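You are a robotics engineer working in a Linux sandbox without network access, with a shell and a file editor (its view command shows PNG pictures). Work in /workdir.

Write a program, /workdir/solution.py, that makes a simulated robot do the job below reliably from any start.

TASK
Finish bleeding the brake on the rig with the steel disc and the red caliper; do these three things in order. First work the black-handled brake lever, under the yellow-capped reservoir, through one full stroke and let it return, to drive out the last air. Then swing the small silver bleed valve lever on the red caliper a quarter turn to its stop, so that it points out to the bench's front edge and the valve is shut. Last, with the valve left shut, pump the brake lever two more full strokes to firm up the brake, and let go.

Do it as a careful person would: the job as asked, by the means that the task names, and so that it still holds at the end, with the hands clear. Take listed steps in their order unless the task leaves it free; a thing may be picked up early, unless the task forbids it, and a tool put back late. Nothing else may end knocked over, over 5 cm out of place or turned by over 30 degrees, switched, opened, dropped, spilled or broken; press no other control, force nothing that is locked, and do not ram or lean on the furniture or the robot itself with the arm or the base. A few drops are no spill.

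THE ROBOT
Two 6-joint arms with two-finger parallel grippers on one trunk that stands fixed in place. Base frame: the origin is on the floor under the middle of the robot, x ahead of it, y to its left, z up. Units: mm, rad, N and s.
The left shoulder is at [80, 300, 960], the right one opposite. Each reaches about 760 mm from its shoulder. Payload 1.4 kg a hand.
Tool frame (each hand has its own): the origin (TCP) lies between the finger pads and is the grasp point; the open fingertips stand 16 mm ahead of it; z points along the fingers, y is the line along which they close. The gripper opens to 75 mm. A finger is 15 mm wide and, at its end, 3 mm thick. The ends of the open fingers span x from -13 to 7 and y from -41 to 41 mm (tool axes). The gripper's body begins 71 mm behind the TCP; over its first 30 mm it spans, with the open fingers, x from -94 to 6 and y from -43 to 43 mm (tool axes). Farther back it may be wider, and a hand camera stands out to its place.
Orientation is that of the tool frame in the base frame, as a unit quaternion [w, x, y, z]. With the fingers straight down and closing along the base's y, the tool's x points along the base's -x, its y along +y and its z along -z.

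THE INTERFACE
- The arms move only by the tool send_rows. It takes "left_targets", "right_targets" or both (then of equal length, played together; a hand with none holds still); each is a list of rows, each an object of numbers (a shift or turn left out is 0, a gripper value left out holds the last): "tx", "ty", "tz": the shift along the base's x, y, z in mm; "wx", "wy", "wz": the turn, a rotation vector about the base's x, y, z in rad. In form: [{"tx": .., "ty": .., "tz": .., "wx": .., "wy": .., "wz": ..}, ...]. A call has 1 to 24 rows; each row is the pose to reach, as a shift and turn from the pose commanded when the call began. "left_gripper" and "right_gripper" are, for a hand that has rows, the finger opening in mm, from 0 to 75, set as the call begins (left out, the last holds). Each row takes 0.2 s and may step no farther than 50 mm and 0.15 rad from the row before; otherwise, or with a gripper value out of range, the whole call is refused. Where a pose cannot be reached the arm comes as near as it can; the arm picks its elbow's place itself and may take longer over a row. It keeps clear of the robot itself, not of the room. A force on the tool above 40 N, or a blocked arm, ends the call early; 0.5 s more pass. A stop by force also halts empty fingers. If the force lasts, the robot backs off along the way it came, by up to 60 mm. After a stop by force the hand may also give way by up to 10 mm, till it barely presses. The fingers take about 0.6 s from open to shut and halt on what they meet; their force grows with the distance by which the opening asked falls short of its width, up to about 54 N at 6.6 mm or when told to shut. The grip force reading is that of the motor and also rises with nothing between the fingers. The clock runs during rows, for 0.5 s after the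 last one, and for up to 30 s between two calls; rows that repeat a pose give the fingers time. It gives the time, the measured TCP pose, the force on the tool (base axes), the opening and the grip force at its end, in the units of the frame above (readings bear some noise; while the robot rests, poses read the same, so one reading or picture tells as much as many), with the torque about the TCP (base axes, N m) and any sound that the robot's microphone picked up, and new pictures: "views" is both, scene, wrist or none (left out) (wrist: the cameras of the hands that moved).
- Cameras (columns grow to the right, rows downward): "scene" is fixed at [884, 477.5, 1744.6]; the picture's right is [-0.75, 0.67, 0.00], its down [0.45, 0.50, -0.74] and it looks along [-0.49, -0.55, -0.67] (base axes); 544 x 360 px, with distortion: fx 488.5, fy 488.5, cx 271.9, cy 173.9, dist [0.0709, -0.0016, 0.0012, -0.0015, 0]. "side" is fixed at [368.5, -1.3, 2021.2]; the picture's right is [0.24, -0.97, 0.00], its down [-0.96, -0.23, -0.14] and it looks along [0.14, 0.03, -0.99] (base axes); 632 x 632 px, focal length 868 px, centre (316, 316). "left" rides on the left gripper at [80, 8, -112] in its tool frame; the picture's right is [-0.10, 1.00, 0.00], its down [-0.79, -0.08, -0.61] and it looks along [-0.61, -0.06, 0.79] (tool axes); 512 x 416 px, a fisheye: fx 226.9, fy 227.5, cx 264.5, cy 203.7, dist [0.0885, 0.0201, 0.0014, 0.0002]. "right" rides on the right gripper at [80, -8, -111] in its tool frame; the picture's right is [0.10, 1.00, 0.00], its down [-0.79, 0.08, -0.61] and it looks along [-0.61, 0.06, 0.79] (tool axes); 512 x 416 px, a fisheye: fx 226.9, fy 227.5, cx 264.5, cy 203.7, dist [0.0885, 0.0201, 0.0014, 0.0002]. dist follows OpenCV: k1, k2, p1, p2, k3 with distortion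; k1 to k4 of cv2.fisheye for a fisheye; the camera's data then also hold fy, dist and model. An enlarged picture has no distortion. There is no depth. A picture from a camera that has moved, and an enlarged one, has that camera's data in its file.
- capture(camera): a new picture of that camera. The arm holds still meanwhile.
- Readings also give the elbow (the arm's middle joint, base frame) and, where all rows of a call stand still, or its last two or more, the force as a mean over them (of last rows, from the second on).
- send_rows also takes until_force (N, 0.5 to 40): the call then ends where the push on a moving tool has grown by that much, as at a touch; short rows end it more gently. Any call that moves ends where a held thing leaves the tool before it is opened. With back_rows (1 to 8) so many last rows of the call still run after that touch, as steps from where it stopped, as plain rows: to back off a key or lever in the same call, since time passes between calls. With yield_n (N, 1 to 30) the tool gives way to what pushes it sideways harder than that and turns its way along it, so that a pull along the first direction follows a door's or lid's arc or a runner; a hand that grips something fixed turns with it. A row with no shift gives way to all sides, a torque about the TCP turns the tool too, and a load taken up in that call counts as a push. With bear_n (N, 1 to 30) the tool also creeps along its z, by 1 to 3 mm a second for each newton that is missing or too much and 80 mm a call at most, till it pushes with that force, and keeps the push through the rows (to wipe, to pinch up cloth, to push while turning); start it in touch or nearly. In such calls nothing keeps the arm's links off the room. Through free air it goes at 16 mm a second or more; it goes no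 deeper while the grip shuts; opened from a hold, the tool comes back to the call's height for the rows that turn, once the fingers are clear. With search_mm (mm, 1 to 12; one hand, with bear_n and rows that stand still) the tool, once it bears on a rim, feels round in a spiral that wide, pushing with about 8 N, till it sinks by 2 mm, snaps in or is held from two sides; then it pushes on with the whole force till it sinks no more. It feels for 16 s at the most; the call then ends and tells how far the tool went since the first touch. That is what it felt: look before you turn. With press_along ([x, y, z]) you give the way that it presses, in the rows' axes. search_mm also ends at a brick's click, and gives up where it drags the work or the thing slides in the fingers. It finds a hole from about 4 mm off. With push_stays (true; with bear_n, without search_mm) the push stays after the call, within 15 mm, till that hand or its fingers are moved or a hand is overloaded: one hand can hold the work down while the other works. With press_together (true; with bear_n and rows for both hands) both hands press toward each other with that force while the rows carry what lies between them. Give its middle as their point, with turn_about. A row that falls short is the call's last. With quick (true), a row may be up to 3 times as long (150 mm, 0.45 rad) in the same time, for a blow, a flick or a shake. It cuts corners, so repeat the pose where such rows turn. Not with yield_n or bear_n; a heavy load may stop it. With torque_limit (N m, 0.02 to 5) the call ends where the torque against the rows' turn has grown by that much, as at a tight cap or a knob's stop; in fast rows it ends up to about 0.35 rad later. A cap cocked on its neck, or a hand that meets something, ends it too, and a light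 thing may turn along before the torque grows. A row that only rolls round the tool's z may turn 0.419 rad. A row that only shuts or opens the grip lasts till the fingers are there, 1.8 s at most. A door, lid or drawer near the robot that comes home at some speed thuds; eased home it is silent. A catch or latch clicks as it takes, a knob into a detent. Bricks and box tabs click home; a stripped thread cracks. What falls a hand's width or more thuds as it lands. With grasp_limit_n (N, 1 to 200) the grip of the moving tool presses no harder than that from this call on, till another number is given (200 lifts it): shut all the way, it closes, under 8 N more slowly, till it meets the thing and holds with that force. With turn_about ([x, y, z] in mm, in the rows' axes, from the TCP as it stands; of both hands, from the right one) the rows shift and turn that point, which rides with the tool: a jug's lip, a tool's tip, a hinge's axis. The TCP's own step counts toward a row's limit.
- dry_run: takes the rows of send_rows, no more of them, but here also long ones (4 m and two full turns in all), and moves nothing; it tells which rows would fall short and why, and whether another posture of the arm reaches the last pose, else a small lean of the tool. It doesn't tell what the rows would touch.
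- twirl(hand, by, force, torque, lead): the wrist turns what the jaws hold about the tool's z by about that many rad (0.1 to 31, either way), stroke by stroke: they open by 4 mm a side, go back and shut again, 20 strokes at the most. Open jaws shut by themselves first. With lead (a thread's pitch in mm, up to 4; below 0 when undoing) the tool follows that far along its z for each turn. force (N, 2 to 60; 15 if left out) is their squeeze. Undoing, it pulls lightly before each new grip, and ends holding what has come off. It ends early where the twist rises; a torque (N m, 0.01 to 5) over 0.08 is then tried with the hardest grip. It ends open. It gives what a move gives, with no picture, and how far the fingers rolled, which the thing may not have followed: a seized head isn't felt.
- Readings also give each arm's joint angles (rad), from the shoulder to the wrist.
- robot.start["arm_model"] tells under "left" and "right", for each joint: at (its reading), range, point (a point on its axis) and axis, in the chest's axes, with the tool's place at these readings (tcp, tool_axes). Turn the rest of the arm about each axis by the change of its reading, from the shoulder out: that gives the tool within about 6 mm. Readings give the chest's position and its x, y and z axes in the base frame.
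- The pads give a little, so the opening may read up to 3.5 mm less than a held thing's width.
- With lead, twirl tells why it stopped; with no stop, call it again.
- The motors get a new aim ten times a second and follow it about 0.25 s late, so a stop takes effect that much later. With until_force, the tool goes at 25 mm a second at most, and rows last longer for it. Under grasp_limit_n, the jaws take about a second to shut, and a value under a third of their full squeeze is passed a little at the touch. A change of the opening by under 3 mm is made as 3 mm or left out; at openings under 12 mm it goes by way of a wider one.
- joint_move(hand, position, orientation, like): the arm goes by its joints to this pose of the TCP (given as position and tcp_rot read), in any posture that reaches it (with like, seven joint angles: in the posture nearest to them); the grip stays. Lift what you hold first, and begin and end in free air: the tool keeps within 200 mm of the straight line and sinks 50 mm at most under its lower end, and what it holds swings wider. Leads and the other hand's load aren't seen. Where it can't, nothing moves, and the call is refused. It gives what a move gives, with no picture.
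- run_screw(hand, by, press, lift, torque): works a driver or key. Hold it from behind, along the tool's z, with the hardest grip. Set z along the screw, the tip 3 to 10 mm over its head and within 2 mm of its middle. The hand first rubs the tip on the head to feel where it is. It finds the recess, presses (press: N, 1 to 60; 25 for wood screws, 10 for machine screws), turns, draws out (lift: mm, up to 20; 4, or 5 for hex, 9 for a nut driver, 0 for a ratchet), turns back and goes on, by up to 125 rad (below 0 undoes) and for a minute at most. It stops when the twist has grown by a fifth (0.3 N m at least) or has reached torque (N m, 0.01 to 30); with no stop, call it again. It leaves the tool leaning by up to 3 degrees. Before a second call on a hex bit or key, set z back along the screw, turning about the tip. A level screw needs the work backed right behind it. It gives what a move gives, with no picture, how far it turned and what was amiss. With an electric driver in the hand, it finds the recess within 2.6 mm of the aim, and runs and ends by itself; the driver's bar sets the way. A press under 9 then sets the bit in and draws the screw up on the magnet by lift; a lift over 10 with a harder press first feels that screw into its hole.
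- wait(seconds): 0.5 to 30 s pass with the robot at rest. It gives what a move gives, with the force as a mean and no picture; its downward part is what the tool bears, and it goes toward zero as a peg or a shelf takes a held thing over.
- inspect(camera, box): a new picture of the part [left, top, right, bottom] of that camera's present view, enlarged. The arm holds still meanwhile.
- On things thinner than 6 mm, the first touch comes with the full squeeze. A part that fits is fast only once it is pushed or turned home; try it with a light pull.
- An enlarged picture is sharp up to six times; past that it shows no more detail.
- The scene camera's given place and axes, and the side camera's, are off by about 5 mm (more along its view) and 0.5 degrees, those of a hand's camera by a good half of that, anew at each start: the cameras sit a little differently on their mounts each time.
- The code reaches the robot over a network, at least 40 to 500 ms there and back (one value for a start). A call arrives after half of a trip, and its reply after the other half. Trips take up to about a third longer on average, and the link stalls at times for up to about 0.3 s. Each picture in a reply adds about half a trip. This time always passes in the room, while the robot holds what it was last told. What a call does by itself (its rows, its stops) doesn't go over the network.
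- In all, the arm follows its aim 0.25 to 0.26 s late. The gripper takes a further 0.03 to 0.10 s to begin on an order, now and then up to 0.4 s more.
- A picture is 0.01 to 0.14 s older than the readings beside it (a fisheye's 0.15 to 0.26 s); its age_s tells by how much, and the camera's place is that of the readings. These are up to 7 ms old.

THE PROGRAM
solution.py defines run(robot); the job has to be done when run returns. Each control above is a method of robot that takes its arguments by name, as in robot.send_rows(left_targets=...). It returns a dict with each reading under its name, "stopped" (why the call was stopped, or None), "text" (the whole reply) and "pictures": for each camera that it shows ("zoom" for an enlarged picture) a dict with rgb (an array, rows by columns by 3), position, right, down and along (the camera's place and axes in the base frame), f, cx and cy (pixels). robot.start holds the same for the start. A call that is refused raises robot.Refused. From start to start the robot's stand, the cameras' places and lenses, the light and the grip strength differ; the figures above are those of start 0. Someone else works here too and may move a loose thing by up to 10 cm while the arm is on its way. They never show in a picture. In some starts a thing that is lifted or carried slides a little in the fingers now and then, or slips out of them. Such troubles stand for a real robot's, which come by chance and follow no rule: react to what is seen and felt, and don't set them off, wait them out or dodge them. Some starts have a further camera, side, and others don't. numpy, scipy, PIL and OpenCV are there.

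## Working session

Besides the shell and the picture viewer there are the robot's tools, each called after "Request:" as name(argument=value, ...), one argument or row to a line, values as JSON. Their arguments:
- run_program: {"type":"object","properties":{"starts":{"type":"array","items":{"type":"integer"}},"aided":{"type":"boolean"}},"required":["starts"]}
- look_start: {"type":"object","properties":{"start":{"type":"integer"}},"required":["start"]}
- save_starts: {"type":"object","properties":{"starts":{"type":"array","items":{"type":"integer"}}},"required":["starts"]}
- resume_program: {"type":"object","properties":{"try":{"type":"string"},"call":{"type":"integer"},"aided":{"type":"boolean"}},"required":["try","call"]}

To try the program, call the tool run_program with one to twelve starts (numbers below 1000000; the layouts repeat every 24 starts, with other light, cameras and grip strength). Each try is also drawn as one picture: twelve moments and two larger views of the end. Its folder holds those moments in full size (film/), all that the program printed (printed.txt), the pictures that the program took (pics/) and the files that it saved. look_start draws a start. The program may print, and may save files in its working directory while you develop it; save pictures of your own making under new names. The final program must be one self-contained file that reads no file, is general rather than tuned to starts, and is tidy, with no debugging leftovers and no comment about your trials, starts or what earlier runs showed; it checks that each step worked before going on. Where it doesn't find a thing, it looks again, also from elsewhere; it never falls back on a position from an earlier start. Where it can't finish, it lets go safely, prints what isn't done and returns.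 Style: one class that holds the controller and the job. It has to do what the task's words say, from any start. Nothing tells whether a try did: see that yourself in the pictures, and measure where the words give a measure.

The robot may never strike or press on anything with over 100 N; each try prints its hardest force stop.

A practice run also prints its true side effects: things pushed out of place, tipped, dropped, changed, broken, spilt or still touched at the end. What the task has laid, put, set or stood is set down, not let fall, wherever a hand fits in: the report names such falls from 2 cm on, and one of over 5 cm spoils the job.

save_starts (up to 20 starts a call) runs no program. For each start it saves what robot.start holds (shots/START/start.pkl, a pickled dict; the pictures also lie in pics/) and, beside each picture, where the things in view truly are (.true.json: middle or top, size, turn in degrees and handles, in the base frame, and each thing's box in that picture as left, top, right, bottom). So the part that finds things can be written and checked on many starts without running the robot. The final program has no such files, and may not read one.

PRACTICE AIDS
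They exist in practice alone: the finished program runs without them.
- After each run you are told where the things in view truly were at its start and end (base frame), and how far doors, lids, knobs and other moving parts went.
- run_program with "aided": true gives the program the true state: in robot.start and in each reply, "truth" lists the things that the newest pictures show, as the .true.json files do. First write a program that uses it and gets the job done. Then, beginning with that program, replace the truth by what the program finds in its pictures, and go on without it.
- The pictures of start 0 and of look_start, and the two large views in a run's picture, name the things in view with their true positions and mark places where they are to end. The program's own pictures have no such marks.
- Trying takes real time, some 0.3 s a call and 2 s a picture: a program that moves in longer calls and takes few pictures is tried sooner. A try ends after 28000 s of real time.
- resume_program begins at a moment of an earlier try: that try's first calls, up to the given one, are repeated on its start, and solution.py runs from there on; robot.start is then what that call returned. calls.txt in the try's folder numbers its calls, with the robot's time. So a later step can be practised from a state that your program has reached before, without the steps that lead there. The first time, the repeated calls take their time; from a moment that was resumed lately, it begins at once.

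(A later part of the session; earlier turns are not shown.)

Request:
run_program(
  starts=[0,1,2,7,8,10,14,20],
  aided=true,
)

```text
start 0: the program ran to its end; ended at 19 s after 18 calls; force stops 0; side effects: none; picture: runs/006_start0/film.png
truly, at the start (base frame, mm): brake lever middle [544.0, 165.0, 1066.0], turned to -0.0 degrees (shut 0.0, open 22.0); bleed valve lever middle [650.0, -108.0, 1090.0], turned to 90.0 degrees (shut 0.0, open 90.0); sleeved wire middle [480.0, 350.0, 863.0], turned 90.0 degrees; tarnished points cover middle [530.0, 430.0, 873.0], turned 90.0 degrees; locating dowel middle [570.0, -370.0, 894.0], slid to 0.0 (shut 0.0, open 10.0); crankcase cover middle [570.0, -370.0, 875.0], turned 90.0 degrees; brake fluid cup middle [650.0, 270.0, 895.0], turned 90.0 degrees; cordless heat gun middle [689.0, 428.0, 890.0], turned 90.0 degrees; rubber mallet middle [750.0, -360.0, 889.0], turned 90.0 degrees; brake bleeding rig gauge needle middle [627.0, 27.0, 913.0], turned to -0.0 degrees (shut 0.0, open 270.0); bolt middle [606.0, 611.0, 866.0], turned -147.0 degrees; heat gun switch middle [762.0, 390.0, 943.0], turned to -0.0 degrees (shut 0.0, open 56.0); drill drawer middle [600.0, 600.0, 724.0], slid to 0.0 (shut 0.0, open 340.0); brake fluid reservoir middle [685.0, 115.0, 1085.0], slid to -0.0 (shut 0.0, open 0.0); brake fluid reservoir cap middle [685.0, 115.0, 1120.0], turned 90.0 degrees; polishing mop middle [650.0, 611.0, 1040.0], turned to 0.0 degrees (shut 0.0, open 360.0)
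truly, at the end (base frame, mm): brake lever middle [544.0, 165.0, 1066.0], turned to -0.0 degrees (shut 0.0, open 22.0); bleed valve lever middle [650.0, -108.0, 1090.0], turned to 90.0 degrees (shut 0.0, open 90.0); rubber mallet middle [750.0, -360.0, 889.0], turned 90.0 degrees; brake bleeding rig gauge needle middle [627.0, 27.0, 913.0], turned to -0.0 degrees (shut 0.0, open 270.0); locating dowel middle [570.0, -370.0, 894.0], slid to 0.0 (shut 0.0, open 10.0); brake fluid reservoir cap middle [685.0, 115.0, 1120.0], turned 90.0 degrees; brake fluid reservoir middle [685.0, 115.0, 1085.0], slid to -0.0 (shut 0.0, open 0.0); crankcase cover middle [570.0, -370.0, 875.0], turned 90.0 degrees; sleeved wire middle [480.0, 350.0, 863.0], turned 90.0 degrees; air box lid middle [632.0, -535.0, 1201.0], turned to -0.0 degrees (shut 0.0, open 100.0); tarnished points cover middle [530.0, 430.0, 873.0], turned 90.0 degrees; brake fluid cup middle [650.0, 270.0, 895.0], turned 90.0 degrees
truly, parts that move: brake lever turns from 0 (shut) to 22 (open) degrees: -0 at the start, -0 to -0 on the way, -0 at the end; bleed valve lever turns from 0 (shut) to 90 (open) degrees: 90 at the start, 90 to 90 on the way, 90 at the end; locating dowel slides from 0 (shut) to 10 (open) mm: 0 at the start, 0 to 0 on the way, 0 at the end; brake bleeding rig gauge needle turns from 0 (shut) to 270 (open) degrees: -0 at the start, -0 to -0 on the way, -0 at the end; heat gun switch turns from 0 (shut) to 56 (open) degrees: -0 at the start, -0 to -0 on the way, -0 at the end; drill drawer slides from 0 (shut) to 340 (open) mm: 0 at the start, 0 to 0 on the way, 0 at the end; brake fluid reservoir slides from 0 (shut) to 0 (open) mm: -0 at the start, -0 to -0 on the way, -0 at the end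; polishing mop turns from 0 (shut) to 360 (open) degrees: 0 at the start, 0 to 0 on the way, 0 at the end

start 1: the program ran to its end; ended at 18 s after 18 calls; force stops 0; side effects: none; picture: runs/006_start1/film.png
truly, at the start (base frame, mm): brake lever middle [544.0, 65.0, 1066.0], turned to -0.0 degrees (shut 0.0, open 22.0); bleed valve lever middle [650.0, -208.0, 1090.0], turned to 90.0 degrees (shut 0.0, open 90.0); sleeved wire middle [480.0, 250.0, 863.0], turned 90.0 degrees; tarnished points cover middle [530.0, 330.0, 873.0], turned 90.0 degrees; locating dowel middle [570.0, -470.0, 894.0], slid to 0.0 (shut 0.0, open 10.0); crankcase cover middle [570.0, -470.0, 875.0], turned 90.0 degrees; brake fluid cup middle [650.0, 170.0, 895.0], turned 90.0 degrees; bolt middle [606.0, 511.0, 866.0], turned -147.0 degrees; cordless heat gun middle [689.0, 328.0, 890.0], turned 90.0 degrees; brake bleeding rig gauge needle middle [627.0, -73.0, 913.0], turned to -0.0 degrees (shut 0.0, open 270.0); drill drawer middle [600.0, 500.0, 724.0], slid to 0.0 (shut 0.0, open 340.0); rubber mallet middle [750.0, -460.0, 889.0], turned 90.0 degrees; polishing mop middle [650.0, 511.0, 1040.0], turned to 0.0 degrees (shut 0.0, open 360.0); heat gun switch middle [762.0, 290.0, 943.0], turned to -0.0 degrees (shut 0.0, open 56.0); polisher switch middle [567.0, 700.0, 898.0], turned to -0.0 degrees (shut 0.0, open 56.0); brake fluid reservoir middle [685.0, 15.0, 1085.0], slid to -0.0 (shut 0.0, open 0.0)
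truly, at the end (base frame, mm): brake lever middle [544.0, 65.0, 1066.0], turned to -0.0 degrees (shut 0.0, open 22.0); bleed valve lever middle [650.0, -208.0, 1090.0], turned to 90.0 degrees (shut 0.0, open 90.0); rubber mallet middle [750.0, -460.0, 889.0], turned 90.0 degrees; brake bleeding rig gauge needle middle [627.0, -73.0, 913.0], turned to -0.0 degrees (shut 0.0, open 270.0); locating dowel middle [570.0, -470.0, 894.0], slid to 0.0 (shut 0.0, open 10.0); brake fluid reservoir middle [685.0, 15.0, 1085.0], slid to -0.0 (shut 0.0, open 0.0); brake fluid reservoir cap middle [685.0, 15.0, 1120.0], turned 90.0 degrees; crankcase cover middle [570.0, -470.0, 875.0], turned 90.0 degrees; sleeved wire middle [480.0, 250.0, 863.0], turned 90.0 degrees; air box lid middle [632.0, -635.0, 1201.0], turned to -0.0 degrees (shut 0.0, open 100.0); tarnished points cover middle [530.0, 330.0, 873.0], turned 90.0 degrees; polishing mop middle [650.0, 511.0, 1040.0], turned to 0.0 degrees (shut 0.0, open 360.0); brake fluid cup middle [650.0, 170.0, 895.0], turned 90.0 degrees
truly, parts that move: brake lever turns from 0 (shut) to 22 (open) degrees: -0 at the start, -0 to -0 on the way, -0 at the end; bleed valve lever turns from 0 (shut) to 90 (open) degrees: 90 at the start, 90 to 90 on the way, 90 at the end; locating dowel slides from 0 (shut) to 10 (open) mm: 0 at the start, 0 to 0 on the way, 0 at the end; brake bleeding rig gauge needle turns from 0 (shut) to 270 (open) degrees: -0 at the start, -0 to -0 on the way, -0 at the end; drill drawer slides from 0 (shut) to 340 (open) mm: 0 at the start, 0 to 0 on the way, 0 at the end; polishing mop turns from 0 (shut) to 360 (open) degrees: 0 at the start, 0 to 0 on the way, 0 at the end; heat gun switch turns from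 0 (shut) to 56 (open) degrees: -0 at the start, -0 to -0 on the way, -0 at the end; polisher switch turns from 0 (shut) to 56 (open) degrees: -0 at the start, -0 to -0 on the way, -0 at the end

start 2: the program ran to its end; ended at 19 s after 18 calls; force stops 0; side effects: none; picture: runs/006_start2/film.png
truly, at the start (base frame, mm): brake lever middle [544.0, 115.0, 1066.0], turned to -0.0 degrees (shut 0.0, open 22.0); bleed valve lever middle [650.0, -158.0, 1090.0], turned to 90.0 degrees (shut 0.0, open 90.0); sleeved wire middle [480.0, 300.0, 863.0], turned 90.0 degrees; tarnished points cover middle [530.0, 380.0, 873.0], turned 90.0 degrees; locating dowel middle [570.0, -420.0, 894.0], slid to 0.0 (shut 0.0, open 10.0); crankcase cover middle [570.0, -420.0, 875.0], turned 90.0 degrees; brake fluid cup middle [650.0, 220.0, 895.0], turned 90.0 degrees; cordless heat gun middle [689.0, 378.0, 890.0], turned 90.0 degrees; bolt middle [606.0, 561.0, 866.0], turned -147.0 degrees; rubber mallet middle [750.0, -410.0, 889.0], turned 90.0 degrees; drill drawer middle [600.0, 550.0, 724.0], slid to 0.0 (shut 0.0, open 340.0); brake bleeding rig gauge needle middle [627.0, -23.0, 913.0], turned to -0.0 degrees (shut 0.0, open 270.0); heat gun switch middle [762.0, 340.0, 943.0], turned to -0.0 degrees (shut 0.0, open 56.0); polishing mop middle [650.0, 561.0, 1040.0], turned to 0.0 degrees (shut 0.0, open 360.0); brake fluid reservoir middle [685.0, 65.0, 1085.0], slid to -0.0 (shut 0.0, open 0.0); brake fluid reservoir cap middle [685.0, 65.0, 1120.0], turned 90.0 degrees
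truly, at the end (base frame, mm): brake lever middle [544.0, 115.0, 1066.0], turned to -0.0 degrees (shut 0.0, open 22.0); bleed valve lever middle [650.0, -158.0, 1090.0], turned to 90.0 degrees (shut 0.0, open 90.0); rubber mallet middle [750.0, -410.0, 889.0], turned 90.0 degrees; brake bleeding rig gauge needle middle [627.0, -23.0, 913.0], turned to -0.0 degrees (shut 0.0, open 270.0); locating dowel middle [570.0, -420.0, 894.0], slid to 0.0 (shut 0.0, open 10.0); crankcase cover middle [570.0, -420.0, 875.0], turned 90.0 degrees; brake fluid reservoir middle [685.0, 65.0, 1085.0], slid to -0.0 (shut 0.0, open 0.0); brake fluid reservoir cap middle [685.0, 65.0, 1120.0], turned 90.0 degrees; sleeved wire middle [480.0, 300.0, 863.0], turned 90.0 degrees; tarnished points cover middle [530.0, 380.0, 873.0], turned 90.0 degrees; air box lid middle [632.0, -585.0, 1201.0], turned to -0.0 degrees (shut 0.0, open 100.0); brake fluid cup middle [650.0, 220.0, 895.0], turned 90.0 degrees; polishing mop middle [650.0, 561.0, 1040.0], turned to 0.0 degrees (shut 0.0, open 360.0); cordless heat gun middle [689.0, 378.0, 890.0], turned 90.0 degrees
truly, parts that move: brake lever turns from 0 (shut) to 22 (open) degrees: -0 at the start, -0 to -0 on the way, -0 at the end; bleed valve lever turns from 0 (shut) to 90 (open) degrees: 90 at the start, 90 to 90 on the way, 90 at the end; locating dowel slides from 0 (shut) to 10 (open) mm: 0 at the start, 0 to 0 on the way, 0 at the end; drill drawer slides from 0 (shut) to 340 (open) mm: 0 at the start, 0 to 0 on the way, 0 at the end; brake bleeding rig gauge needle turns from 0 (shut) to 270 (open) degrees: -0 at the start, -0 to -0 on the way, -0 at the end; heat gun switch turns from 0 (shut) to 56 (open) degrees: -0 at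 the start, -0 to -0 on the way, -0 at the end; polishing mop turns from 0 (shut) to 360 (open) degrees: 0 at the start, 0 to 0 on the way, 0 at the end; brake fluid reservoir slides from 0 (shut) to 0 (open) mm: -0 at the start, -0 to -0 on the way, -0 at the end

start 7: the program ran to its end; ended at 19 s after 18 calls; force stops 0; side effects: none; picture: runs/006_start7/film.png
truly, at the start (base frame, mm): brake lever middle [544.0, 65.0, 1066.0], turned to -0.0 degrees (shut 0.0, open 22.0); bleed valve lever middle [650.0, -208.0, 1090.0], turned to 90.0 degrees (shut 0.0, open 90.0); sleeved wire middle [480.0, 250.0, 863.0], turned 90.0 degrees; tarnished points cover middle [530.0, 330.0, 873.0], turned 90.0 degrees; locating dowel middle [570.0, -470.0, 894.0], slid to 0.0 (shut 0.0, open 10.0); crankcase cover middle [570.0, -470.0, 875.0], turned 90.0 degrees; brake fluid cup middle [650.0, 170.0, 895.0], turned 90.0 degrees; bolt middle [606.0, 511.0, 866.0], turned -147.0 degrees; cordless heat gun middle [689.0, 328.0, 890.0], turned 90.0 degrees; brake bleeding rig gauge needle middle [627.0, -73.0, 913.0], turned to -0.0 degrees (shut 0.0, open 270.0); drill drawer middle [600.0, 500.0, 724.0], slid to 0.0 (shut 0.0, open 340.0); rubber mallet middle [750.0, -460.0, 889.0], turned 90.0 degrees; polishing mop middle [650.0, 511.0, 1040.0], turned to 0.0 degrees (shut 0.0, open 360.0); heat gun switch middle [762.0, 290.0, 943.0], turned to -0.0 degrees (shut 0.0, open 56.0); polisher switch middle [567.0, 700.0, 898.0], turned to -0.0 degrees (shut 0.0, open 56.0)
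truly, at the end (base frame, mm): brake lever middle [544.0, 65.0, 1066.0], turned to -0.0 degrees (shut 0.0, open 22.0); bleed valve lever middle [650.0, -208.0, 1090.0], turned to 90.0 degrees (shut 0.0, open 90.0); rubber mallet middle [750.0, -460.0, 889.0], turned 90.0 degrees; brake bleeding rig gauge needle middle [627.0, -73.0, 913.0], turned to -0.0 degrees (shut 0.0, open 270.0); locating dowel middle [570.0, -470.0, 894.0], slid to 0.0 (shut 0.0, open 10.0); brake fluid reservoir middle [685.0, 15.0, 1085.0], slid to -0.0 (shut 0.0, open 0.0); brake fluid reservoir cap middle [685.0, 15.0, 1120.0], turned 90.0 degrees; crankcase cover middle [570.0, -470.0, 875.0], turned 90.0 degrees; sleeved wire middle [480.0, 250.0, 863.0], turned 90.0 degrees; tarnished points cover middle [530.0, 330.0, 873.0], turned 90.0 degrees; air box lid middle [632.0, -635.0, 1201.0], turned to -0.0 degrees (shut 0.0, open 100.0); polishing mop middle [650.0, 511.0, 1040.0], turned to 0.0 degrees (shut 0.0, open 360.0); brake fluid cup middle [650.0, 170.0, 895.0], turned 90.0 degrees
truly, parts that move: brake lever turns from 0 (shut) to 22 (open) degrees: -0 at the start, -0 to -0 on the way, -0 at the end; bleed valve lever turns from 0 (shut) to 90 (open) degrees: 90 at the start, 90 to 90 on the way, 90 at the end; locating dowel slides from 0 (shut) to 10 (open) mm: 0 at the start, 0 to 0 on the way, 0 at the end; brake bleeding rig gauge needle turns from 0 (shut) to 270 (open) degrees: -0 at the start, -0 to -0 on the way, -0 at the end; drill drawer slides from 0 (shut) to 340 (open) mm: 0 at the start, 0 to 0 on the way, 0 at the end; polishing mop turns from 0 (shut) to 360 (open) degrees: 0 at the start, 0 to 0 on the way, 0 at the end; heat gun switch turns from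 0 (shut) to 56 (open) degrees: -0 at the start, -0 to -0 on the way, -0 at the end; polisher switch turns from 0 (shut) to 56 (open) degrees: -0 at the start, -0 to -0 on the way, -0 at the end

start 8: the program ran to its end; ended at 22 s after 18 calls; force stops 0; side effects: none; picture: runs/006_start8/film.png
truly, at the start (base frame, mm): brake lever middle [544.0, 115.0, 1066.0], turned to -0.0 degrees (shut 0.0, open 22.0); bleed valve lever middle [650.0, -158.0, 1090.0], turned to 90.0 degrees (shut 0.0, open 90.0); sleeved wire middle [480.0, 300.0, 863.0], turned 90.0 degrees; tarnished points cover middle [530.0, 380.0, 873.0], turned 90.0 degrees; locating dowel middle [570.0, -420.0, 894.0], slid to 0.0 (shut 0.0, open 10.0); crankcase cover middle [570.0, -420.0, 875.0], turned 90.0 degrees; brake fluid cup middle [650.0, 220.0, 895.0], turned 90.0 degrees; cordless heat gun middle [689.0, 378.0, 890.0], turned 90.0 degrees; bolt middle [606.0, 561.0, 866.0], turned -147.0 degrees; rubber mallet middle [750.0, -410.0, 889.0], turned 90.0 degrees; drill drawer middle [600.0, 550.0, 724.0], slid to 0.0 (shut 0.0, open 340.0); brake bleeding rig gauge needle middle [627.0, -23.0, 913.0], turned to -0.0 degrees (shut 0.0, open 270.0); heat gun switch middle [762.0, 340.0, 943.0], turned to -0.0 degrees (shut 0.0, open 56.0); polishing mop middle [650.0, 561.0, 1040.0], turned to 0.0 degrees (shut 0.0, open 360.0); brake fluid reservoir middle [685.0, 65.0, 1085.0], slid to -0.0 (shut 0.0, open 0.0); brake fluid reservoir cap middle [685.0, 65.0, 1120.0], turned 90.0 degrees
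truly, at the end (base frame, mm): brake lever middle [544.0, 115.0, 1066.0], turned to -0.0 degrees (shut 0.0, open 22.0); bleed valve lever middle [650.0, -158.0, 1090.0], turned to 90.0 degrees (shut 0.0, open 90.0); rubber mallet middle [750.0, -410.0, 889.0], turned 90.0 degrees; brake bleeding rig gauge needle middle [627.0, -23.0, 913.0], turned to -0.0 degrees (shut 0.0, open 270.0); locating dowel middle [570.0, -420.0, 894.0], slid to 0.0 (shut 0.0, open 10.0); brake fluid reservoir middle [685.0, 65.0, 1085.0], slid to -0.0 (shut 0.0, open 0.0); brake fluid reservoir cap middle [685.0, 65.0, 1120.0], turned 90.0 degrees; crankcase cover middle [570.0, -420.0, 875.0], turned 90.0 degrees; sleeved wire middle [480.0, 300.0, 863.0], turned 90.0 degrees; air box lid middle [632.0, -585.0, 1201.0], turned to -0.0 degrees (shut 0.0, open 100.0); tarnished points cover middle [530.0, 380.0, 873.0], turned 90.0 degrees; brake fluid cup middle [650.0, 220.0, 895.0], turned 90.0 degrees; polishing mop middle [650.0, 561.0, 1040.0], turned to 0.0 degrees (shut 0.0, open 360.0)
truly, parts that move: brake lever turns from 0 (shut) to 22 (open) degrees: -0 at the start, -0 to -0 on the way, -0 at the end; bleed valve lever turns from 0 (shut) to 90 (open) degrees: 90 at the start, 90 to 90 on the way, 90 at the end; locating dowel slides from 0 (shut) to 10 (open) mm: 0 at the start, 0 to 0 on the way, 0 at the end; drill drawer slides from 0 (shut) to 340 (open) mm: 0 at the start, 0 to 0 on the way, 0 at the end; brake bleeding rig gauge needle turns from 0 (shut) to 270 (open) degrees: -0 at the start, -0 to -0 on the way, -0 at the end; heat gun switch turns from 0 (shut) to 56 (open) degrees: -0 at the start, -0 to -0 on the way, -0 at the end; polishing mop turns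 from 0 (shut) to 360 (open) degrees: 0 at the start, 0 to 0 on the way, 0 at the end; brake fluid reservoir slides from 0 (shut) to 0 (open) mm: -0 at the start, -0 to -0 on the way, -0 at the end

start 10: the program ran to its end; ended at 22 s after 18 calls; force stops 0; side effects: none; picture: runs/006_start10/film.png
truly, at the start (base frame, mm): brake lever middle [544.0, 65.0, 1066.0], turned to -0.0 degrees (shut 0.0, open 22.0); bleed valve lever middle [650.0, -208.0, 1090.0], turned to 90.0 degrees (shut 0.0, open 90.0); sleeved wire middle [480.0, 250.0, 863.0], turned 90.0 degrees; tarnished points cover middle [530.0, 330.0, 873.0], turned 90.0 degrees; locating dowel middle [570.0, -470.0, 894.0], slid to 0.0 (shut 0.0, open 10.0); crankcase cover middle [570.0, -470.0, 875.0], turned 90.0 degrees; brake fluid cup middle [650.0, 170.0, 895.0], turned 90.0 degrees; bolt middle [606.0, 511.0, 866.0], turned -147.0 degrees; cordless heat gun middle [689.0, 328.0, 890.0], turned 90.0 degrees; brake bleeding rig gauge needle middle [627.0, -73.0, 913.0], turned to -0.0 degrees (shut 0.0, open 270.0); drill drawer middle [600.0, 500.0, 724.0], slid to 0.0 (shut 0.0, open 340.0); rubber mallet middle [750.0, -460.0, 889.0], turned 90.0 degrees; polishing mop middle [650.0, 511.0, 1040.0], turned to 0.0 degrees (shut 0.0, open 360.0); heat gun switch middle [762.0, 290.0, 943.0], turned to -0.0 degrees (shut 0.0, open 56.0); polisher switch middle [567.0, 700.0, 898.0], turned to -0.0 degrees (shut 0.0, open 56.0)
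truly, at the end (base frame, mm): brake lever middle [544.0, 65.0, 1066.0], turned to -0.0 degrees (shut 0.0, open 22.0); bleed valve lever middle [650.0, -208.0, 1090.0], turned to 90.0 degrees (shut 0.0, open 90.0); rubber mallet middle [750.0, -460.0, 889.0], turned 90.0 degrees; brake bleeding rig gauge needle middle [627.0, -73.0, 913.0], turned to -0.0 degrees (shut 0.0, open 270.0); locating dowel middle [570.0, -470.0, 894.0], slid to 0.0 (shut 0.0, open 10.0); crankcase cover middle [570.0, -470.0, 875.0], turned 90.0 degrees; brake fluid reservoir middle [685.0, 15.0, 1085.0], slid to -0.0 (shut 0.0, open 0.0); brake fluid reservoir cap middle [685.0, 15.0, 1120.0], turned 90.0 degrees; sleeved wire middle [480.0, 250.0, 863.0], turned 90.0 degrees; air box lid middle [632.0, -635.0, 1201.0], turned to -0.0 degrees (shut 0.0, open 100.0); tarnished points cover middle [530.0, 330.0, 873.0], turned 90.0 degrees; polishing mop middle [650.0, 511.0, 1040.0], turned to 0.0 degrees (shut 0.0, open 360.0); brake fluid cup middle [650.0, 170.0, 895.0], turned 90.0 degrees
truly, parts that move: brake lever turns from 0 (shut) to 22 (open) degrees: -0 at the start, -0 to -0 on the way, -0 at the end; bleed valve lever turns from 0 (shut) to 90 (open) degrees: 90 at the start, 90 to 90 on the way, 90 at the end; locating dowel slides from 0 (shut) to 10 (open) mm: 0 at the start, 0 to 0 on the way, 0 at the end; brake bleeding rig gauge needle turns from 0 (shut) to 270 (open) degrees: -0 at the start, -0 to -0 on the way, -0 at the end; drill drawer slides from 0 (shut) to 340 (open) mm: 0 at the start, 0 to 0 on the way, 0 at the end; polishing mop turns from 0 (shut) to 360 (open) degrees: 0 at the start, 0 to 0 on the way, 0 at the end; heat gun switch turns from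 0 (shut) to 56 (open) degrees: -0 at the start, -0 to -0 on the way, -0 at the end; polisher switch turns from 0 (shut) to 56 (open) degrees: -0 at the start, -0 to -0 on the way, -0 at the end

start 14: the program ran to its end; ended at 24 s after 18 calls; force stops 0; side effects: none; picture: runs/006_start14/film.png
truly, at the start (base frame, mm): brake lever middle [544.0, 65.0, 1066.0], turned to -0.0 degrees (shut 0.0, open 22.0); bleed valve lever middle [650.0, -208.0, 1090.0], turned to 90.0 degrees (shut 0.0, open 90.0); sleeved wire middle [480.0, 250.0, 863.0], turned 90.0 degrees; tarnished points cover middle [530.0, 330.0, 873.0], turned 90.0 degrees; locating dowel middle [570.0, -470.0, 894.0], slid to 0.0 (shut 0.0, open 10.0); crankcase cover middle [570.0, -470.0, 875.0], turned 90.0 degrees; brake fluid cup middle [650.0, 170.0, 895.0], turned 90.0 degrees; bolt middle [606.0, 511.0, 866.0], turned -147.0 degrees; cordless heat gun middle [689.0, 328.0, 890.0], turned 90.0 degrees; brake bleeding rig gauge needle middle [627.0, -73.0, 913.0], turned to -0.0 degrees (shut 0.0, open 270.0); drill drawer middle [600.0, 500.0, 724.0], slid to 0.0 (shut 0.0, open 340.0); rubber mallet middle [750.0, -460.0, 889.0], turned 90.0 degrees; polishing mop middle [650.0, 511.0, 1040.0], turned to 0.0 degrees (shut 0.0, open 360.0); heat gun switch middle [762.0, 290.0, 943.0], turned to -0.0 degrees (shut 0.0, open 56.0); polisher switch middle [567.0, 700.0, 898.0], turned to -0.0 degrees (shut 0.0, open 56.0)
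truly, at the end (base frame, mm): brake lever middle [544.0, 65.0, 1066.0], turned to -0.0 degrees (shut 0.0, open 22.0); bleed valve lever middle [650.0, -208.0, 1090.0], turned to 90.0 degrees (shut 0.0, open 90.0); rubber mallet middle [750.0, -460.0, 889.0], turned 90.0 degrees; brake bleeding rig gauge needle middle [627.0, -73.0, 913.0], turned to -0.0 degrees (shut 0.0, open 270.0); locating dowel middle [570.0, -470.0, 894.0], slid to 0.0 (shut 0.0, open 10.0); brake fluid reservoir middle [685.0, 15.0, 1085.0], slid to -0.0 (shut 0.0, open 0.0); brake fluid reservoir cap middle [685.0, 15.0, 1120.0], turned 90.0 degrees; crankcase cover middle [570.0, -470.0, 875.0], turned 90.0 degrees; sleeved wire middle [480.0, 250.0, 863.0], turned 90.0 degrees; tarnished points cover middle [530.0, 330.0, 873.0], turned 90.0 degrees; air box lid middle [632.0, -635.0, 1201.0], turned to -0.0 degrees (shut 0.0, open 100.0); polishing mop middle [650.0, 511.0, 1040.0], turned to 0.0 degrees (shut 0.0, open 360.0); brake fluid cup middle [650.0, 170.0, 895.0], turned 90.0 degrees
truly, parts that move: brake lever turns from 0 (shut) to 22 (open) degrees: -0 at the start, -0 to -0 on the way, -0 at the end; bleed valve lever turns from 0 (shut) to 90 (open) degrees: 90 at the start, 90 to 90 on the way, 90 at the end; locating dowel slides from 0 (shut) to 10 (open) mm: 0 at the start, 0 to 0 on the way, 0 at the end; brake bleeding rig gauge needle turns from 0 (shut) to 270 (open) degrees: -0 at the start, -0 to -0 on the way, -0 at the end; drill drawer slides from 0 (shut) to 340 (open) mm: 0 at the start, 0 to 0 on the way, 0 at the end; polishing mop turns from 0 (shut) to 360 (open) degrees: 0 at the start, 0 to 0 on the way, 0 at the end; heat gun switch turns from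 0 (shut) to 56 (open) degrees: -0 at the start, -0 to -0 on the way, -0 at the end; polisher switch turns from 0 (shut) to 56 (open) degrees: -0 at the start, -0 to -0 on the way, -0 at the end

start 20: the program ran to its end; ended at 21 s after 18 calls; force stops 0; side effects: none; picture: runs/006_start20/film.png
truly, at the start (base frame, mm): brake lever middle [544.0, 115.0, 1066.0], turned to -0.0 degrees (shut 0.0, open 22.0); bleed valve lever middle [650.0, -158.0, 1090.0], turned to 90.0 degrees (shut 0.0, open 90.0); sleeved wire middle [480.0, 300.0, 863.0], turned 90.0 degrees; tarnished points cover middle [530.0, 380.0, 873.0], turned 90.0 degrees; locating dowel middle [570.0, -420.0, 894.0], slid to 0.0 (shut 0.0, open 10.0); crankcase cover middle [570.0, -420.0, 875.0], turned 90.0 degrees; brake fluid cup middle [650.0, 220.0, 895.0], turned 90.0 degrees; cordless heat gun middle [689.0, 378.0, 890.0], turned 90.0 degrees; bolt middle [606.0, 561.0, 866.0], turned -147.0 degrees; rubber mallet middle [750.0, -410.0, 889.0], turned 90.0 degrees; brake bleeding rig gauge needle middle [627.0, -23.0, 913.0], turned to -0.0 degrees (shut 0.0, open 270.0); drill drawer middle [600.0, 550.0, 724.0], slid to 0.0 (shut 0.0, open 340.0); heat gun switch middle [762.0, 340.0, 943.0], turned to -0.0 degrees (shut 0.0, open 56.0); polishing mop middle [650.0, 561.0, 1040.0], turned to 0.0 degrees (shut 0.0, open 360.0); brake fluid reservoir middle [685.0, 65.0, 1085.0], slid to -0.0 (shut 0.0, open 0.0); brake fluid reservoir cap middle [685.0, 65.0, 1120.0], turned 90.0 degrees
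truly, at the end (base frame, mm): brake lever middle [544.0, 115.0, 1066.0], turned to -0.0 degrees (shut 0.0, open 22.0); bleed valve lever middle [650.0, -158.0, 1090.0], turned to 90.0 degrees (shut 0.0, open 90.0); rubber mallet middle [750.0, -410.0, 889.0], turned 90.0 degrees; brake bleeding rig gauge needle middle [627.0, -23.0, 913.0], turned to -0.0 degrees (shut 0.0, open 270.0); locating dowel middle [570.0, -420.0, 894.0], slid to 0.0 (shut 0.0, open 10.0); crankcase cover middle [570.0, -420.0, 875.0], turned 90.0 degrees; brake fluid reservoir middle [685.0, 65.0, 1085.0], slid to -0.0 (shut 0.0, open 0.0); brake fluid reservoir cap middle [685.0, 65.0, 1120.0], turned 90.0 degrees; sleeved wire middle [480.0, 300.0, 863.0], turned 90.0 degrees; air box lid middle [632.0, -585.0, 1201.0], turned to -0.0 degrees (shut 0.0, open 100.0); tarnished points cover middle [530.0, 380.0, 873.0], turned 90.0 degrees; brake fluid cup middle [650.0, 220.0, 895.0], turned 90.0 degrees; polishing mop middle [650.0, 561.0, 1040.0], turned to 0.0 degrees (shut 0.0, open 360.0)
truly, parts that move: brake lever turns from 0 (shut) to 22 (open) degrees: -0 at the start, -0 to -0 on the way, -0 at the end; bleed valve lever turns from 0 (shut) to 90 (open) degrees: 90 at the start, 90 to 90 on the way, 90 at the end; locating dowel slides from 0 (shut) to 10 (open) mm: 0 at the start, 0 to 0 on the way, 0 at the end; brake bleeding rig gauge needle turns from 0 (shut) to 270 (open) degrees: -0 at the start, -0 to -0 on the way, -0 at the end; drill drawer slides from 0 (shut) to 340 (open) mm: 0 at the start, 0 to 0 on the way, 0 at the end; heat gun switch turns from 0 (shut) to 56 (open) degrees: -0 at the start, -0 to -0 on the way, -0 at the end; polishing mop turns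 from 0 (shut) to 360 (open) degrees: 0 at the start, 0 to 0 on the way, 0 at the end; brake fluid reservoir slides from 0 (shut) to 0 (open) mm: -0 at the start, -0 to -0 on the way, -0 at the end
```

```bash
cd /workdir; ls runs/006_start0 . ; mkdir -p data; for s in 0 1 2 7 8 10 14 20; do cp runs/006_start$s/data_*.pkl data/s$s.pkl 2>/dev/null; done; ls data; cat runs/006_start*/printed.txt | cut -c1-200; python3 - <<'E'
import pickle,cv2,numpy as np
rows=[]
for s in (0,7,10,20):
    vp,D=pickle.load(open(f'/workdir/data/s{s}.pkl','rb'))
    ims=[cv2.resize(d[2]['rgb'][::-1,::-1],(384,312),interpolation=cv2.INTER_AREA) for d in D if d[1] in('left','right') and d[0] in('survey','lever_near','valve_far','valve_pre')]
    rows.append(np.hstack(ims))
cv2.imwrite('/workdir/m.jpg',np.vstack(rows)[...,::-1])
E
```

```text
.:
base.py
kin.py
m.jpg
m_scene.jpg
m_side.jpg
mont.py
pics
runs
shots
solution.py
start0
tab.py

runs/006_start0:
calls.txt
data_8840.pkl
film
film.png
pics
printed.txt
solution.py
s0.pkl
s1.pkl
s10.pkl
s14.pkl
s2.pkl
s20.pkl
s7.pkl
s8.pkl
```

View /workdir/m.jpg

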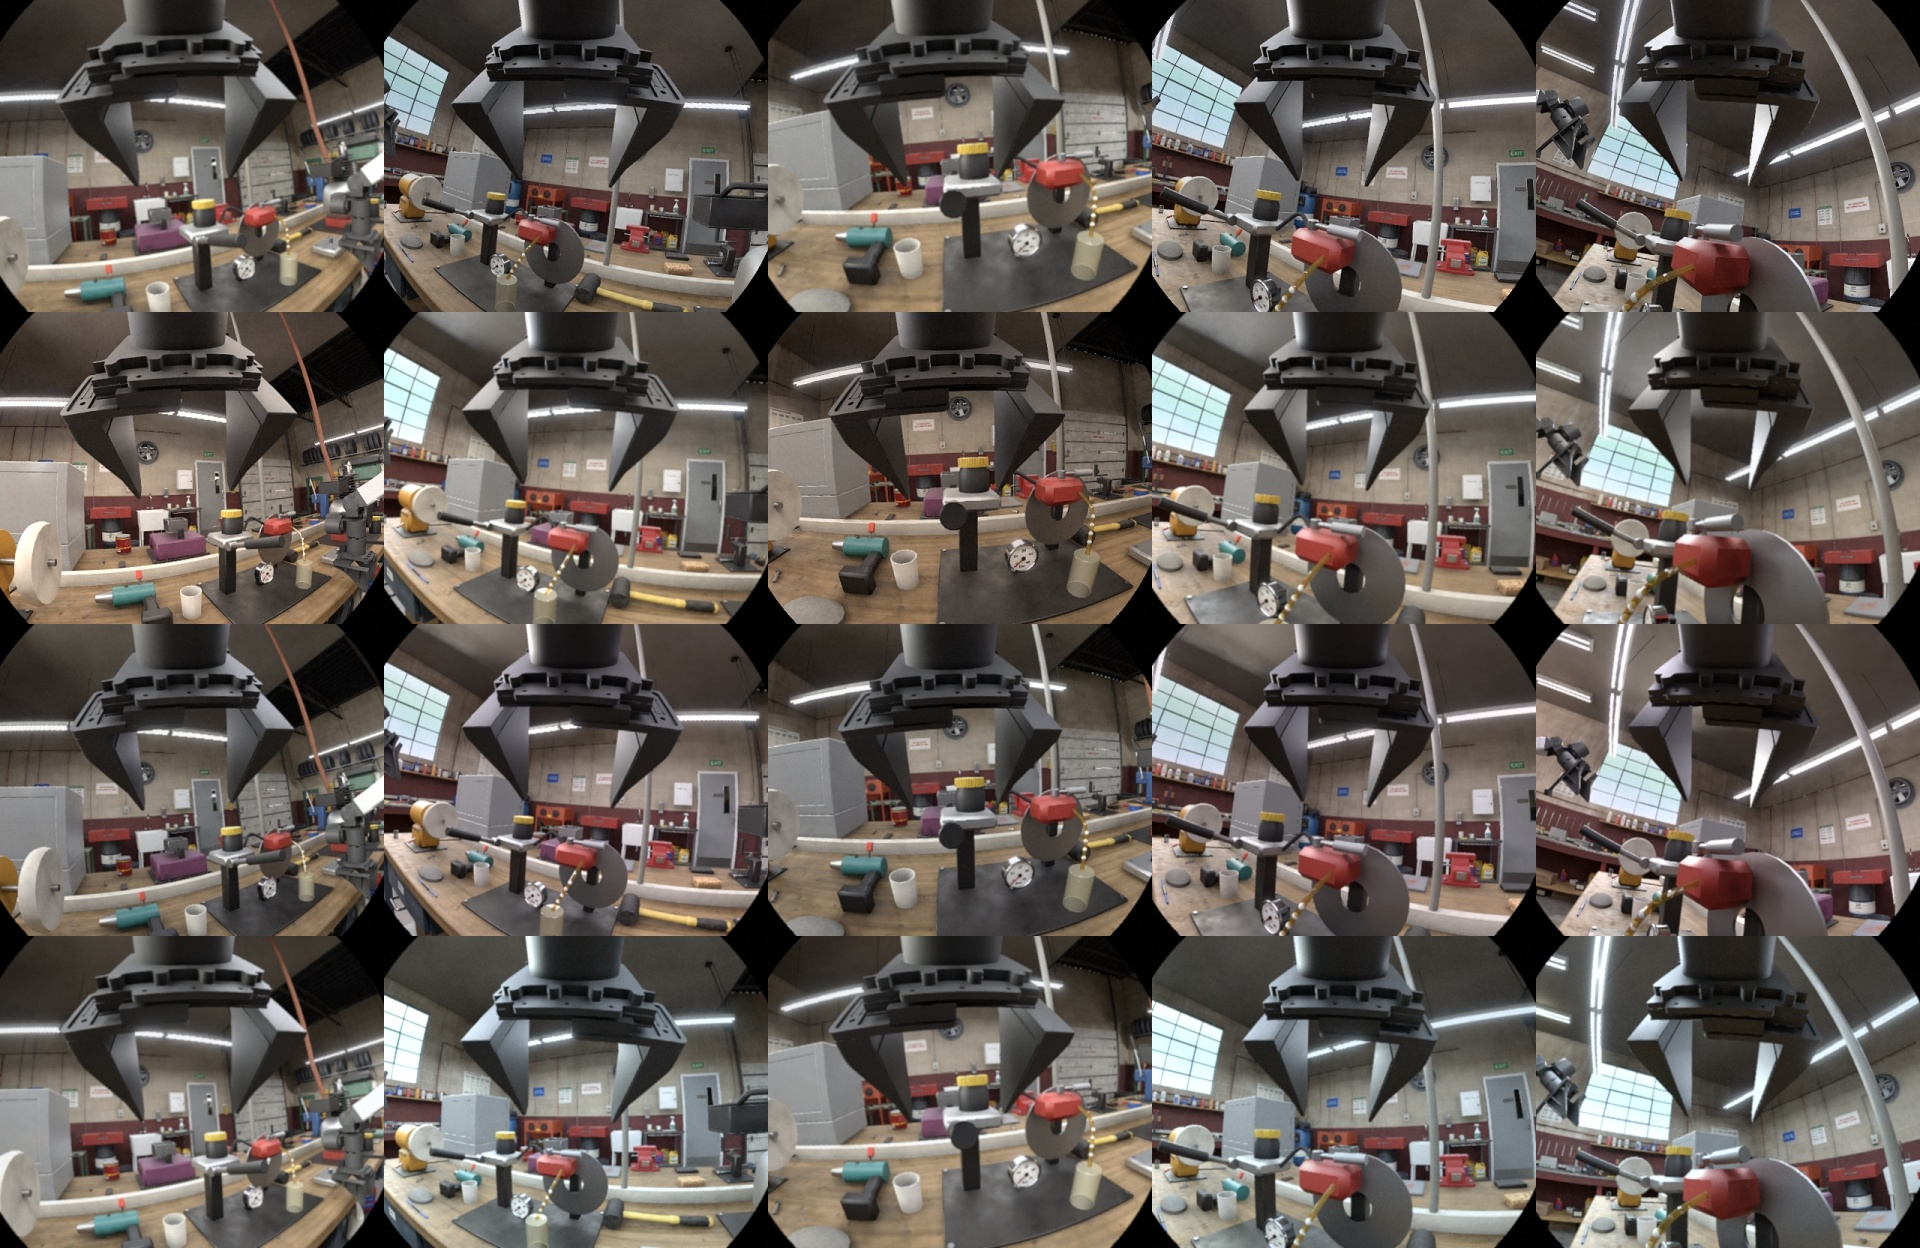

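```bash
cd /workdir; python3 - <<'E'
import json,numpy as np
np.set_printoptions(precision=1,suppress=True)
V=np.array([650,-120,1090.])
def un(j,u,v,z,s=1):
    p=json.load(open(f'runs/003_start16/pics/{j}_zoom.json')); u*=s; v*=s
    d=np.array(p['along'])+np.array(p['right'])*(u-p['cx'])/p['f']+np.array(p['down'])*(v-p['cy'])/p['f']
    o=np.array(p['position']); return o+d*(z-o[2])/d[2]-V
print('cap',un('001',219,425,1129),'hub',un('001',209,157,1099))
for n,u,v,z in (('plate',366,47,866),('plate',498,481,866),('plate',197,577,866),('block',300,351,1052),('block',337,497,1052),('block',200,538,1052),('block',164,388,1052),('jar',351,158,935),('jarb',361,180,866),('gauge',285,266,920),('gauge',305,348,920),('gaugef',315,305,920),('gaugeb',277,308,920),('disc',110,40,960),('disctop',130,160,1070),('end',565,398,1090),('grip',437,441,1064)): print(n,un('001',u,v,z))
s=632/500
for n,u,v,z in (('top',110,215,1075),('top',166,435,1075),('top',305,395,1075),('side',262,156,1062),('side',370,408,1062),('side',345,455,1062),('side',84,240,1062),('vend',203,50,1090),('vgrip',241,203,1090),('hub',266,300,1099)): print(n,un('003',u,v,z,s))
E
cat > geo.py <<'E'
import numpy as np, cv2
from scipy.spatial import ConvexHull
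from scipy.spatial.transform import Rotation as Rot
from scipy.ndimage import map_coordinates
import itertools
def box(lo,hi,c=0):
    lo,hi=np.array(lo,float),np.array(hi,float); m,h=(lo+hi)/2,(hi-lo)/2
    S=np.array(list(itertools.product((-1,1),repeat=3)))
    if not c: return m+S*h
    return np.vstack([m+S*(h-c*(1-e)) for e in np.eye(3)])
def rod(a,b,r,n=24):
    a,b=np.array(a,float),np.array(b,float); d=(b-a)/np.linalg.norm(b-a)
    u=np.cross(d,[0,0,1] if abs(d[2])<.9 else [1,0,0]); u/=np.linalg.norm(u); v=np.cross(d,u)
    t=np.arange(n)*2*np.pi/n; ring=r*(np.outer(np.cos(t),u)+np.outer(np.sin(t),v))
    return np.vstack([a+ring,b+ring])
def project(pic,D):
    x,y,z=D.T; k=pic.get('dist'); m=pic.get('model')
    if m=='fisheye':
        r=np.maximum(np.hypot(x,y),1e-9); t=np.arctan2(r,z); s=t*(1+k[0]*t**2+k[1]*t**4+k[2]*t**6+k[3]*t**8)/r; a,b=x*s,y*s
    else:
        z=np.maximum(z,1e-3); a,b=x/z,y/z
        if k is not None:
            r2=a*a+b*b; s=1+k[0]*r2+k[1]*r2**2+k[4]*r2**3
            a,b=a*s+2*k[2]*a*b+k[3]*(r2+2*a*a),b*s+k[2]*(r2+2*b*b)+2*k[3]*a*b
    return np.c_[pic['cx']+pic['f']*a,pic['cy']+pic.get('fy',pic['f'])*b]
def axes(pic): 
    return Rot.from_matrix(np.array([pic['right'],pic['down'],pic['along']]).T).as_matrix()
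P0=dict(calx0=-25,calx1=35,caly0=-50,caly1=50,calz0=-65,calz1=-15,calc=12,
 discx=45,discy=0,discz=-120,discr=105,disct=3,
 capr=31,capz0=21,capz1=39,resr=29,resz0=-30,
 blx0=-20,blx1=80,bly0=140,bly1=255,blz0=-60,blz1=-32,blc=6,
 pox0=20,pox1=50,poy0=180,poy1=210,
 plx0=-150,plx1=90,ply0=-90,ply1=270,plz=-224,
 gax0=-22,gax1=4,gar=32,
 lg0=68,lg1=165,lgr=11,lsr=6,lhr=11,lhw=11,lang=16,
 vg0=35,vg1=85,vgr=8,vsr=5,vhr=9.5,vh0=-15,vh1=9,
 jx=-110,jy=-40,jr=22,jz=-160)
def model(p,lever=0,valve=90):
    L=np.array([-30,235,-45.]); a=np.radians(p['lang']-lever); d=np.array([-np.cos(a),0,np.sin(a)])
    a=np.radians(valve); e=np.array([-np.cos(a),-np.sin(a),0])
    return dict(
     caliper=box([p['calx0'],p['caly0'],p['calz0']],[p['calx1'],p['caly1'],p['calz1']],p['calc']),
     disc=rod([p['discx']-p['disct'],p['discy'],p['discz']],[p['discx']+p['disct'],p['discy'],p['discz']],p['discr'],48),
     cap=rod([35,185,p['capz0']],[35,185,p['capz1']],p['capr']),
     res=rod([35,185,p['resz0']],[35,185,p['capz0']],p['resr']),
     block=box([p['blx0'],p['bly0'],p['blz0']],[p['blx1'],p['bly1'],p['blz1']],p['blc']),
     post=box([p['pox0'],p['poy0'],p['plz']],[p['pox1'],p['poy1'],p['blz0']]),
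     plate=box([p['plx0'],p['ply0'],-230],[p['plx1'],p['ply1'],p['plz']]),
     gauge=rod([p['gax0'],90,-170],[p['gax1'],90,-170],p['gar']),
     grip=rod(L+d*p['lg0'],L+d*p['lg1'],p['lgr']),
     shaft=rod(L,L+d*p['lg0'],p['lsr']),
     lhub=rod(L-[0,p['lhw'],0],L+[0,p['lhw'],0],p['lhr']),
     vgrip=rod(e*p['vg0'],e*p['vg1'],p['vgr']),
     vshaft=rod(e*0,e*p['vg0'],p['vsr']),
     vhub=rod([0,0,p['vh0']],[0,0,p['vh1']],p['vhr']),
     jar=rod([p['jx'],p['jy'],p['plz']],[p['jx'],p['jy'],p['jz']],p['jr']))
def outline(M,pic,R,c,spacing=4):
    """samples on visible silhouettes: part index, vertex i, vertex j, t"""
    hulls=[ConvexHull(v) for v in M.values()]; out=[]
    for k,(V,h) in enumerate(zip(M.values(),hulls)):
        front=h.equations@np.r_[c,1]>0
        for f in np.flatnonzero(front):
            for m,g in enumerate(h.neighbors[f]):
                if front[g]: continue
                i,j=np.delete(h.simplices[f],m)
                uv=project(pic,(V[[i,j]]-c)@R); n=min(np.linalg.norm(uv[1]-uv[0]),600)/spacing
                n=int(n+np.random.rand())
                out+=[(k,i,j,(s+.5)/n) for s in range(n)]
    out=np.array(out); K,I,J=out[:,:3].T.astype(int); t=out[:,3]
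    Vs=list(M.values())
    X=np.array([Vs[k][i]*(1-s)+Vs[k][j]*s for k,i,j,s in zip(K,I,J,t)])
    ok=np.ones(len(X),bool)
    for k,h in enumerate(hulls):
        a=h.equations@np.r_[c,1]+0.3; b=X@h.equations[:,:3].T+h.equations[:,3]+0.3
        with np.errstate(all='ignore'): s=a/(a-b)
        enter=np.where(a>b,s,-np.inf).max(1); leave=np.where(a<b,s,np.inf).min(1)
        ok&=~((np.maximum(enter,0)<np.minimum(leave,1))&(K!=k))
    uv=project(pic,(X-c)@R); H,W=pic['rgb'].shape[:2]
    ok&=(uv[:,0]>3)&(uv[:,1]>3)&(uv[:,0]<W-4)&(uv[:,1]<H-4)
    return K[ok],I[ok],J[ok],t[ok]
def points(M,S):
    Vs=list(M.values()); off=np.cumsum([0]+[len(v) for v in Vs]); A=np.vstack(Vs); K,I,J,t=S
    a,b=A[off[K]+I],A[off[K]+J]
    return a+(b-a)*t[:,None],(b-a)/np.linalg.norm(b-a,axis=1)[:,None]
def draw(M,pic,R,c,s=2):
    im=cv2.resize(pic['rgb'],None,fx=s,fy=s,interpolation=cv2.INTER_CUBIC)
    X,_=points(M,outline(M,pic,R,c,3))
    for u,v in project(pic,(X-c)@R): cv2.circle(im,(int(round((u+.5)*s-.5)),int(round((v+.5)*s-.5))),1,(0,255,0),-1)
    return im
E
python3 - <<'E'
import sys; sys.path.insert(0,'/workdir')
from geo import *; import pickle
M=model(P0); ims=[]
for s,tag,cam in ((2,'zoom','side'),(10,'zoom','scene'),(8,'zoom','scene'),(20,'zoom','scene')):
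    vp,D=pickle.load(open(f'/workdir/data/s{s}.pkl','rb'))
    p=[d[2] for d in D if d[0]==tag and d[1]==cam][0]
    im=draw(M,p,axes(p),p['position']-vp,2); ims.append(cv2.resize(im,(int(im.shape[1]*600/im.shape[0]),600),interpolation=cv2.INTER_AREA))
W=max(i.shape[1] for i in ims); ims=[np.pad(i,((0,0),(0,W-i.shape[1]),(0,0))) for i in ims]
cv2.imwrite('/workdir/m.jpg',np.vstack([np.hstack(ims[:2]),np.hstack(ims[2:])])[...,::-1])
E
```

```text
cap [ 32.3 185.4  39. ] hub [-2.1  2.   9. ]
plate [-129.4 -126.7 -224. ]
plate [-127.1  269.4 -224. ]
plate [ 128.2  266.6 -224. ]
block [-21.2 144.3 -38. ]
block [-18.6 248.5 -38. ]
block [ 78.  245.9 -38. ]
block [ 76.8 140.  -38. ]
jar [ -90.5  -12.8 -155. ]
jarb [ -90.8  -10.3 -224. ]
gauge [ -13.2   54.2 -170. ]
gauge [ -10.8  123.6 -170. ]
gaugef [ -27.9   92.6 -170. ]
gaugeb [   2.2   85.5 -170. ]
disc [  69.9 -163.2 -130. ]
disctop [ 56.7 -22.4 -20. ]
end [-186.9  235.     0. ]
grip [-95.6 234.2 -26. ]
top [ 40.6 -47.  -15. ]
top [ 41.1  27.  -15. ]
top [ -3.   27.9 -15. ]
side [ -8.1 -55.9 -28. ]
side [-19.6  34.6 -28. ]
side [ -8.3  46.7 -28. ]
side [ 52.8 -46.2 -28. ]
vend [ -2.8 -85.2   0. ]
vgrip [ -1.7 -33.    0. ]
hub [-2.5  2.3  9. ]
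```

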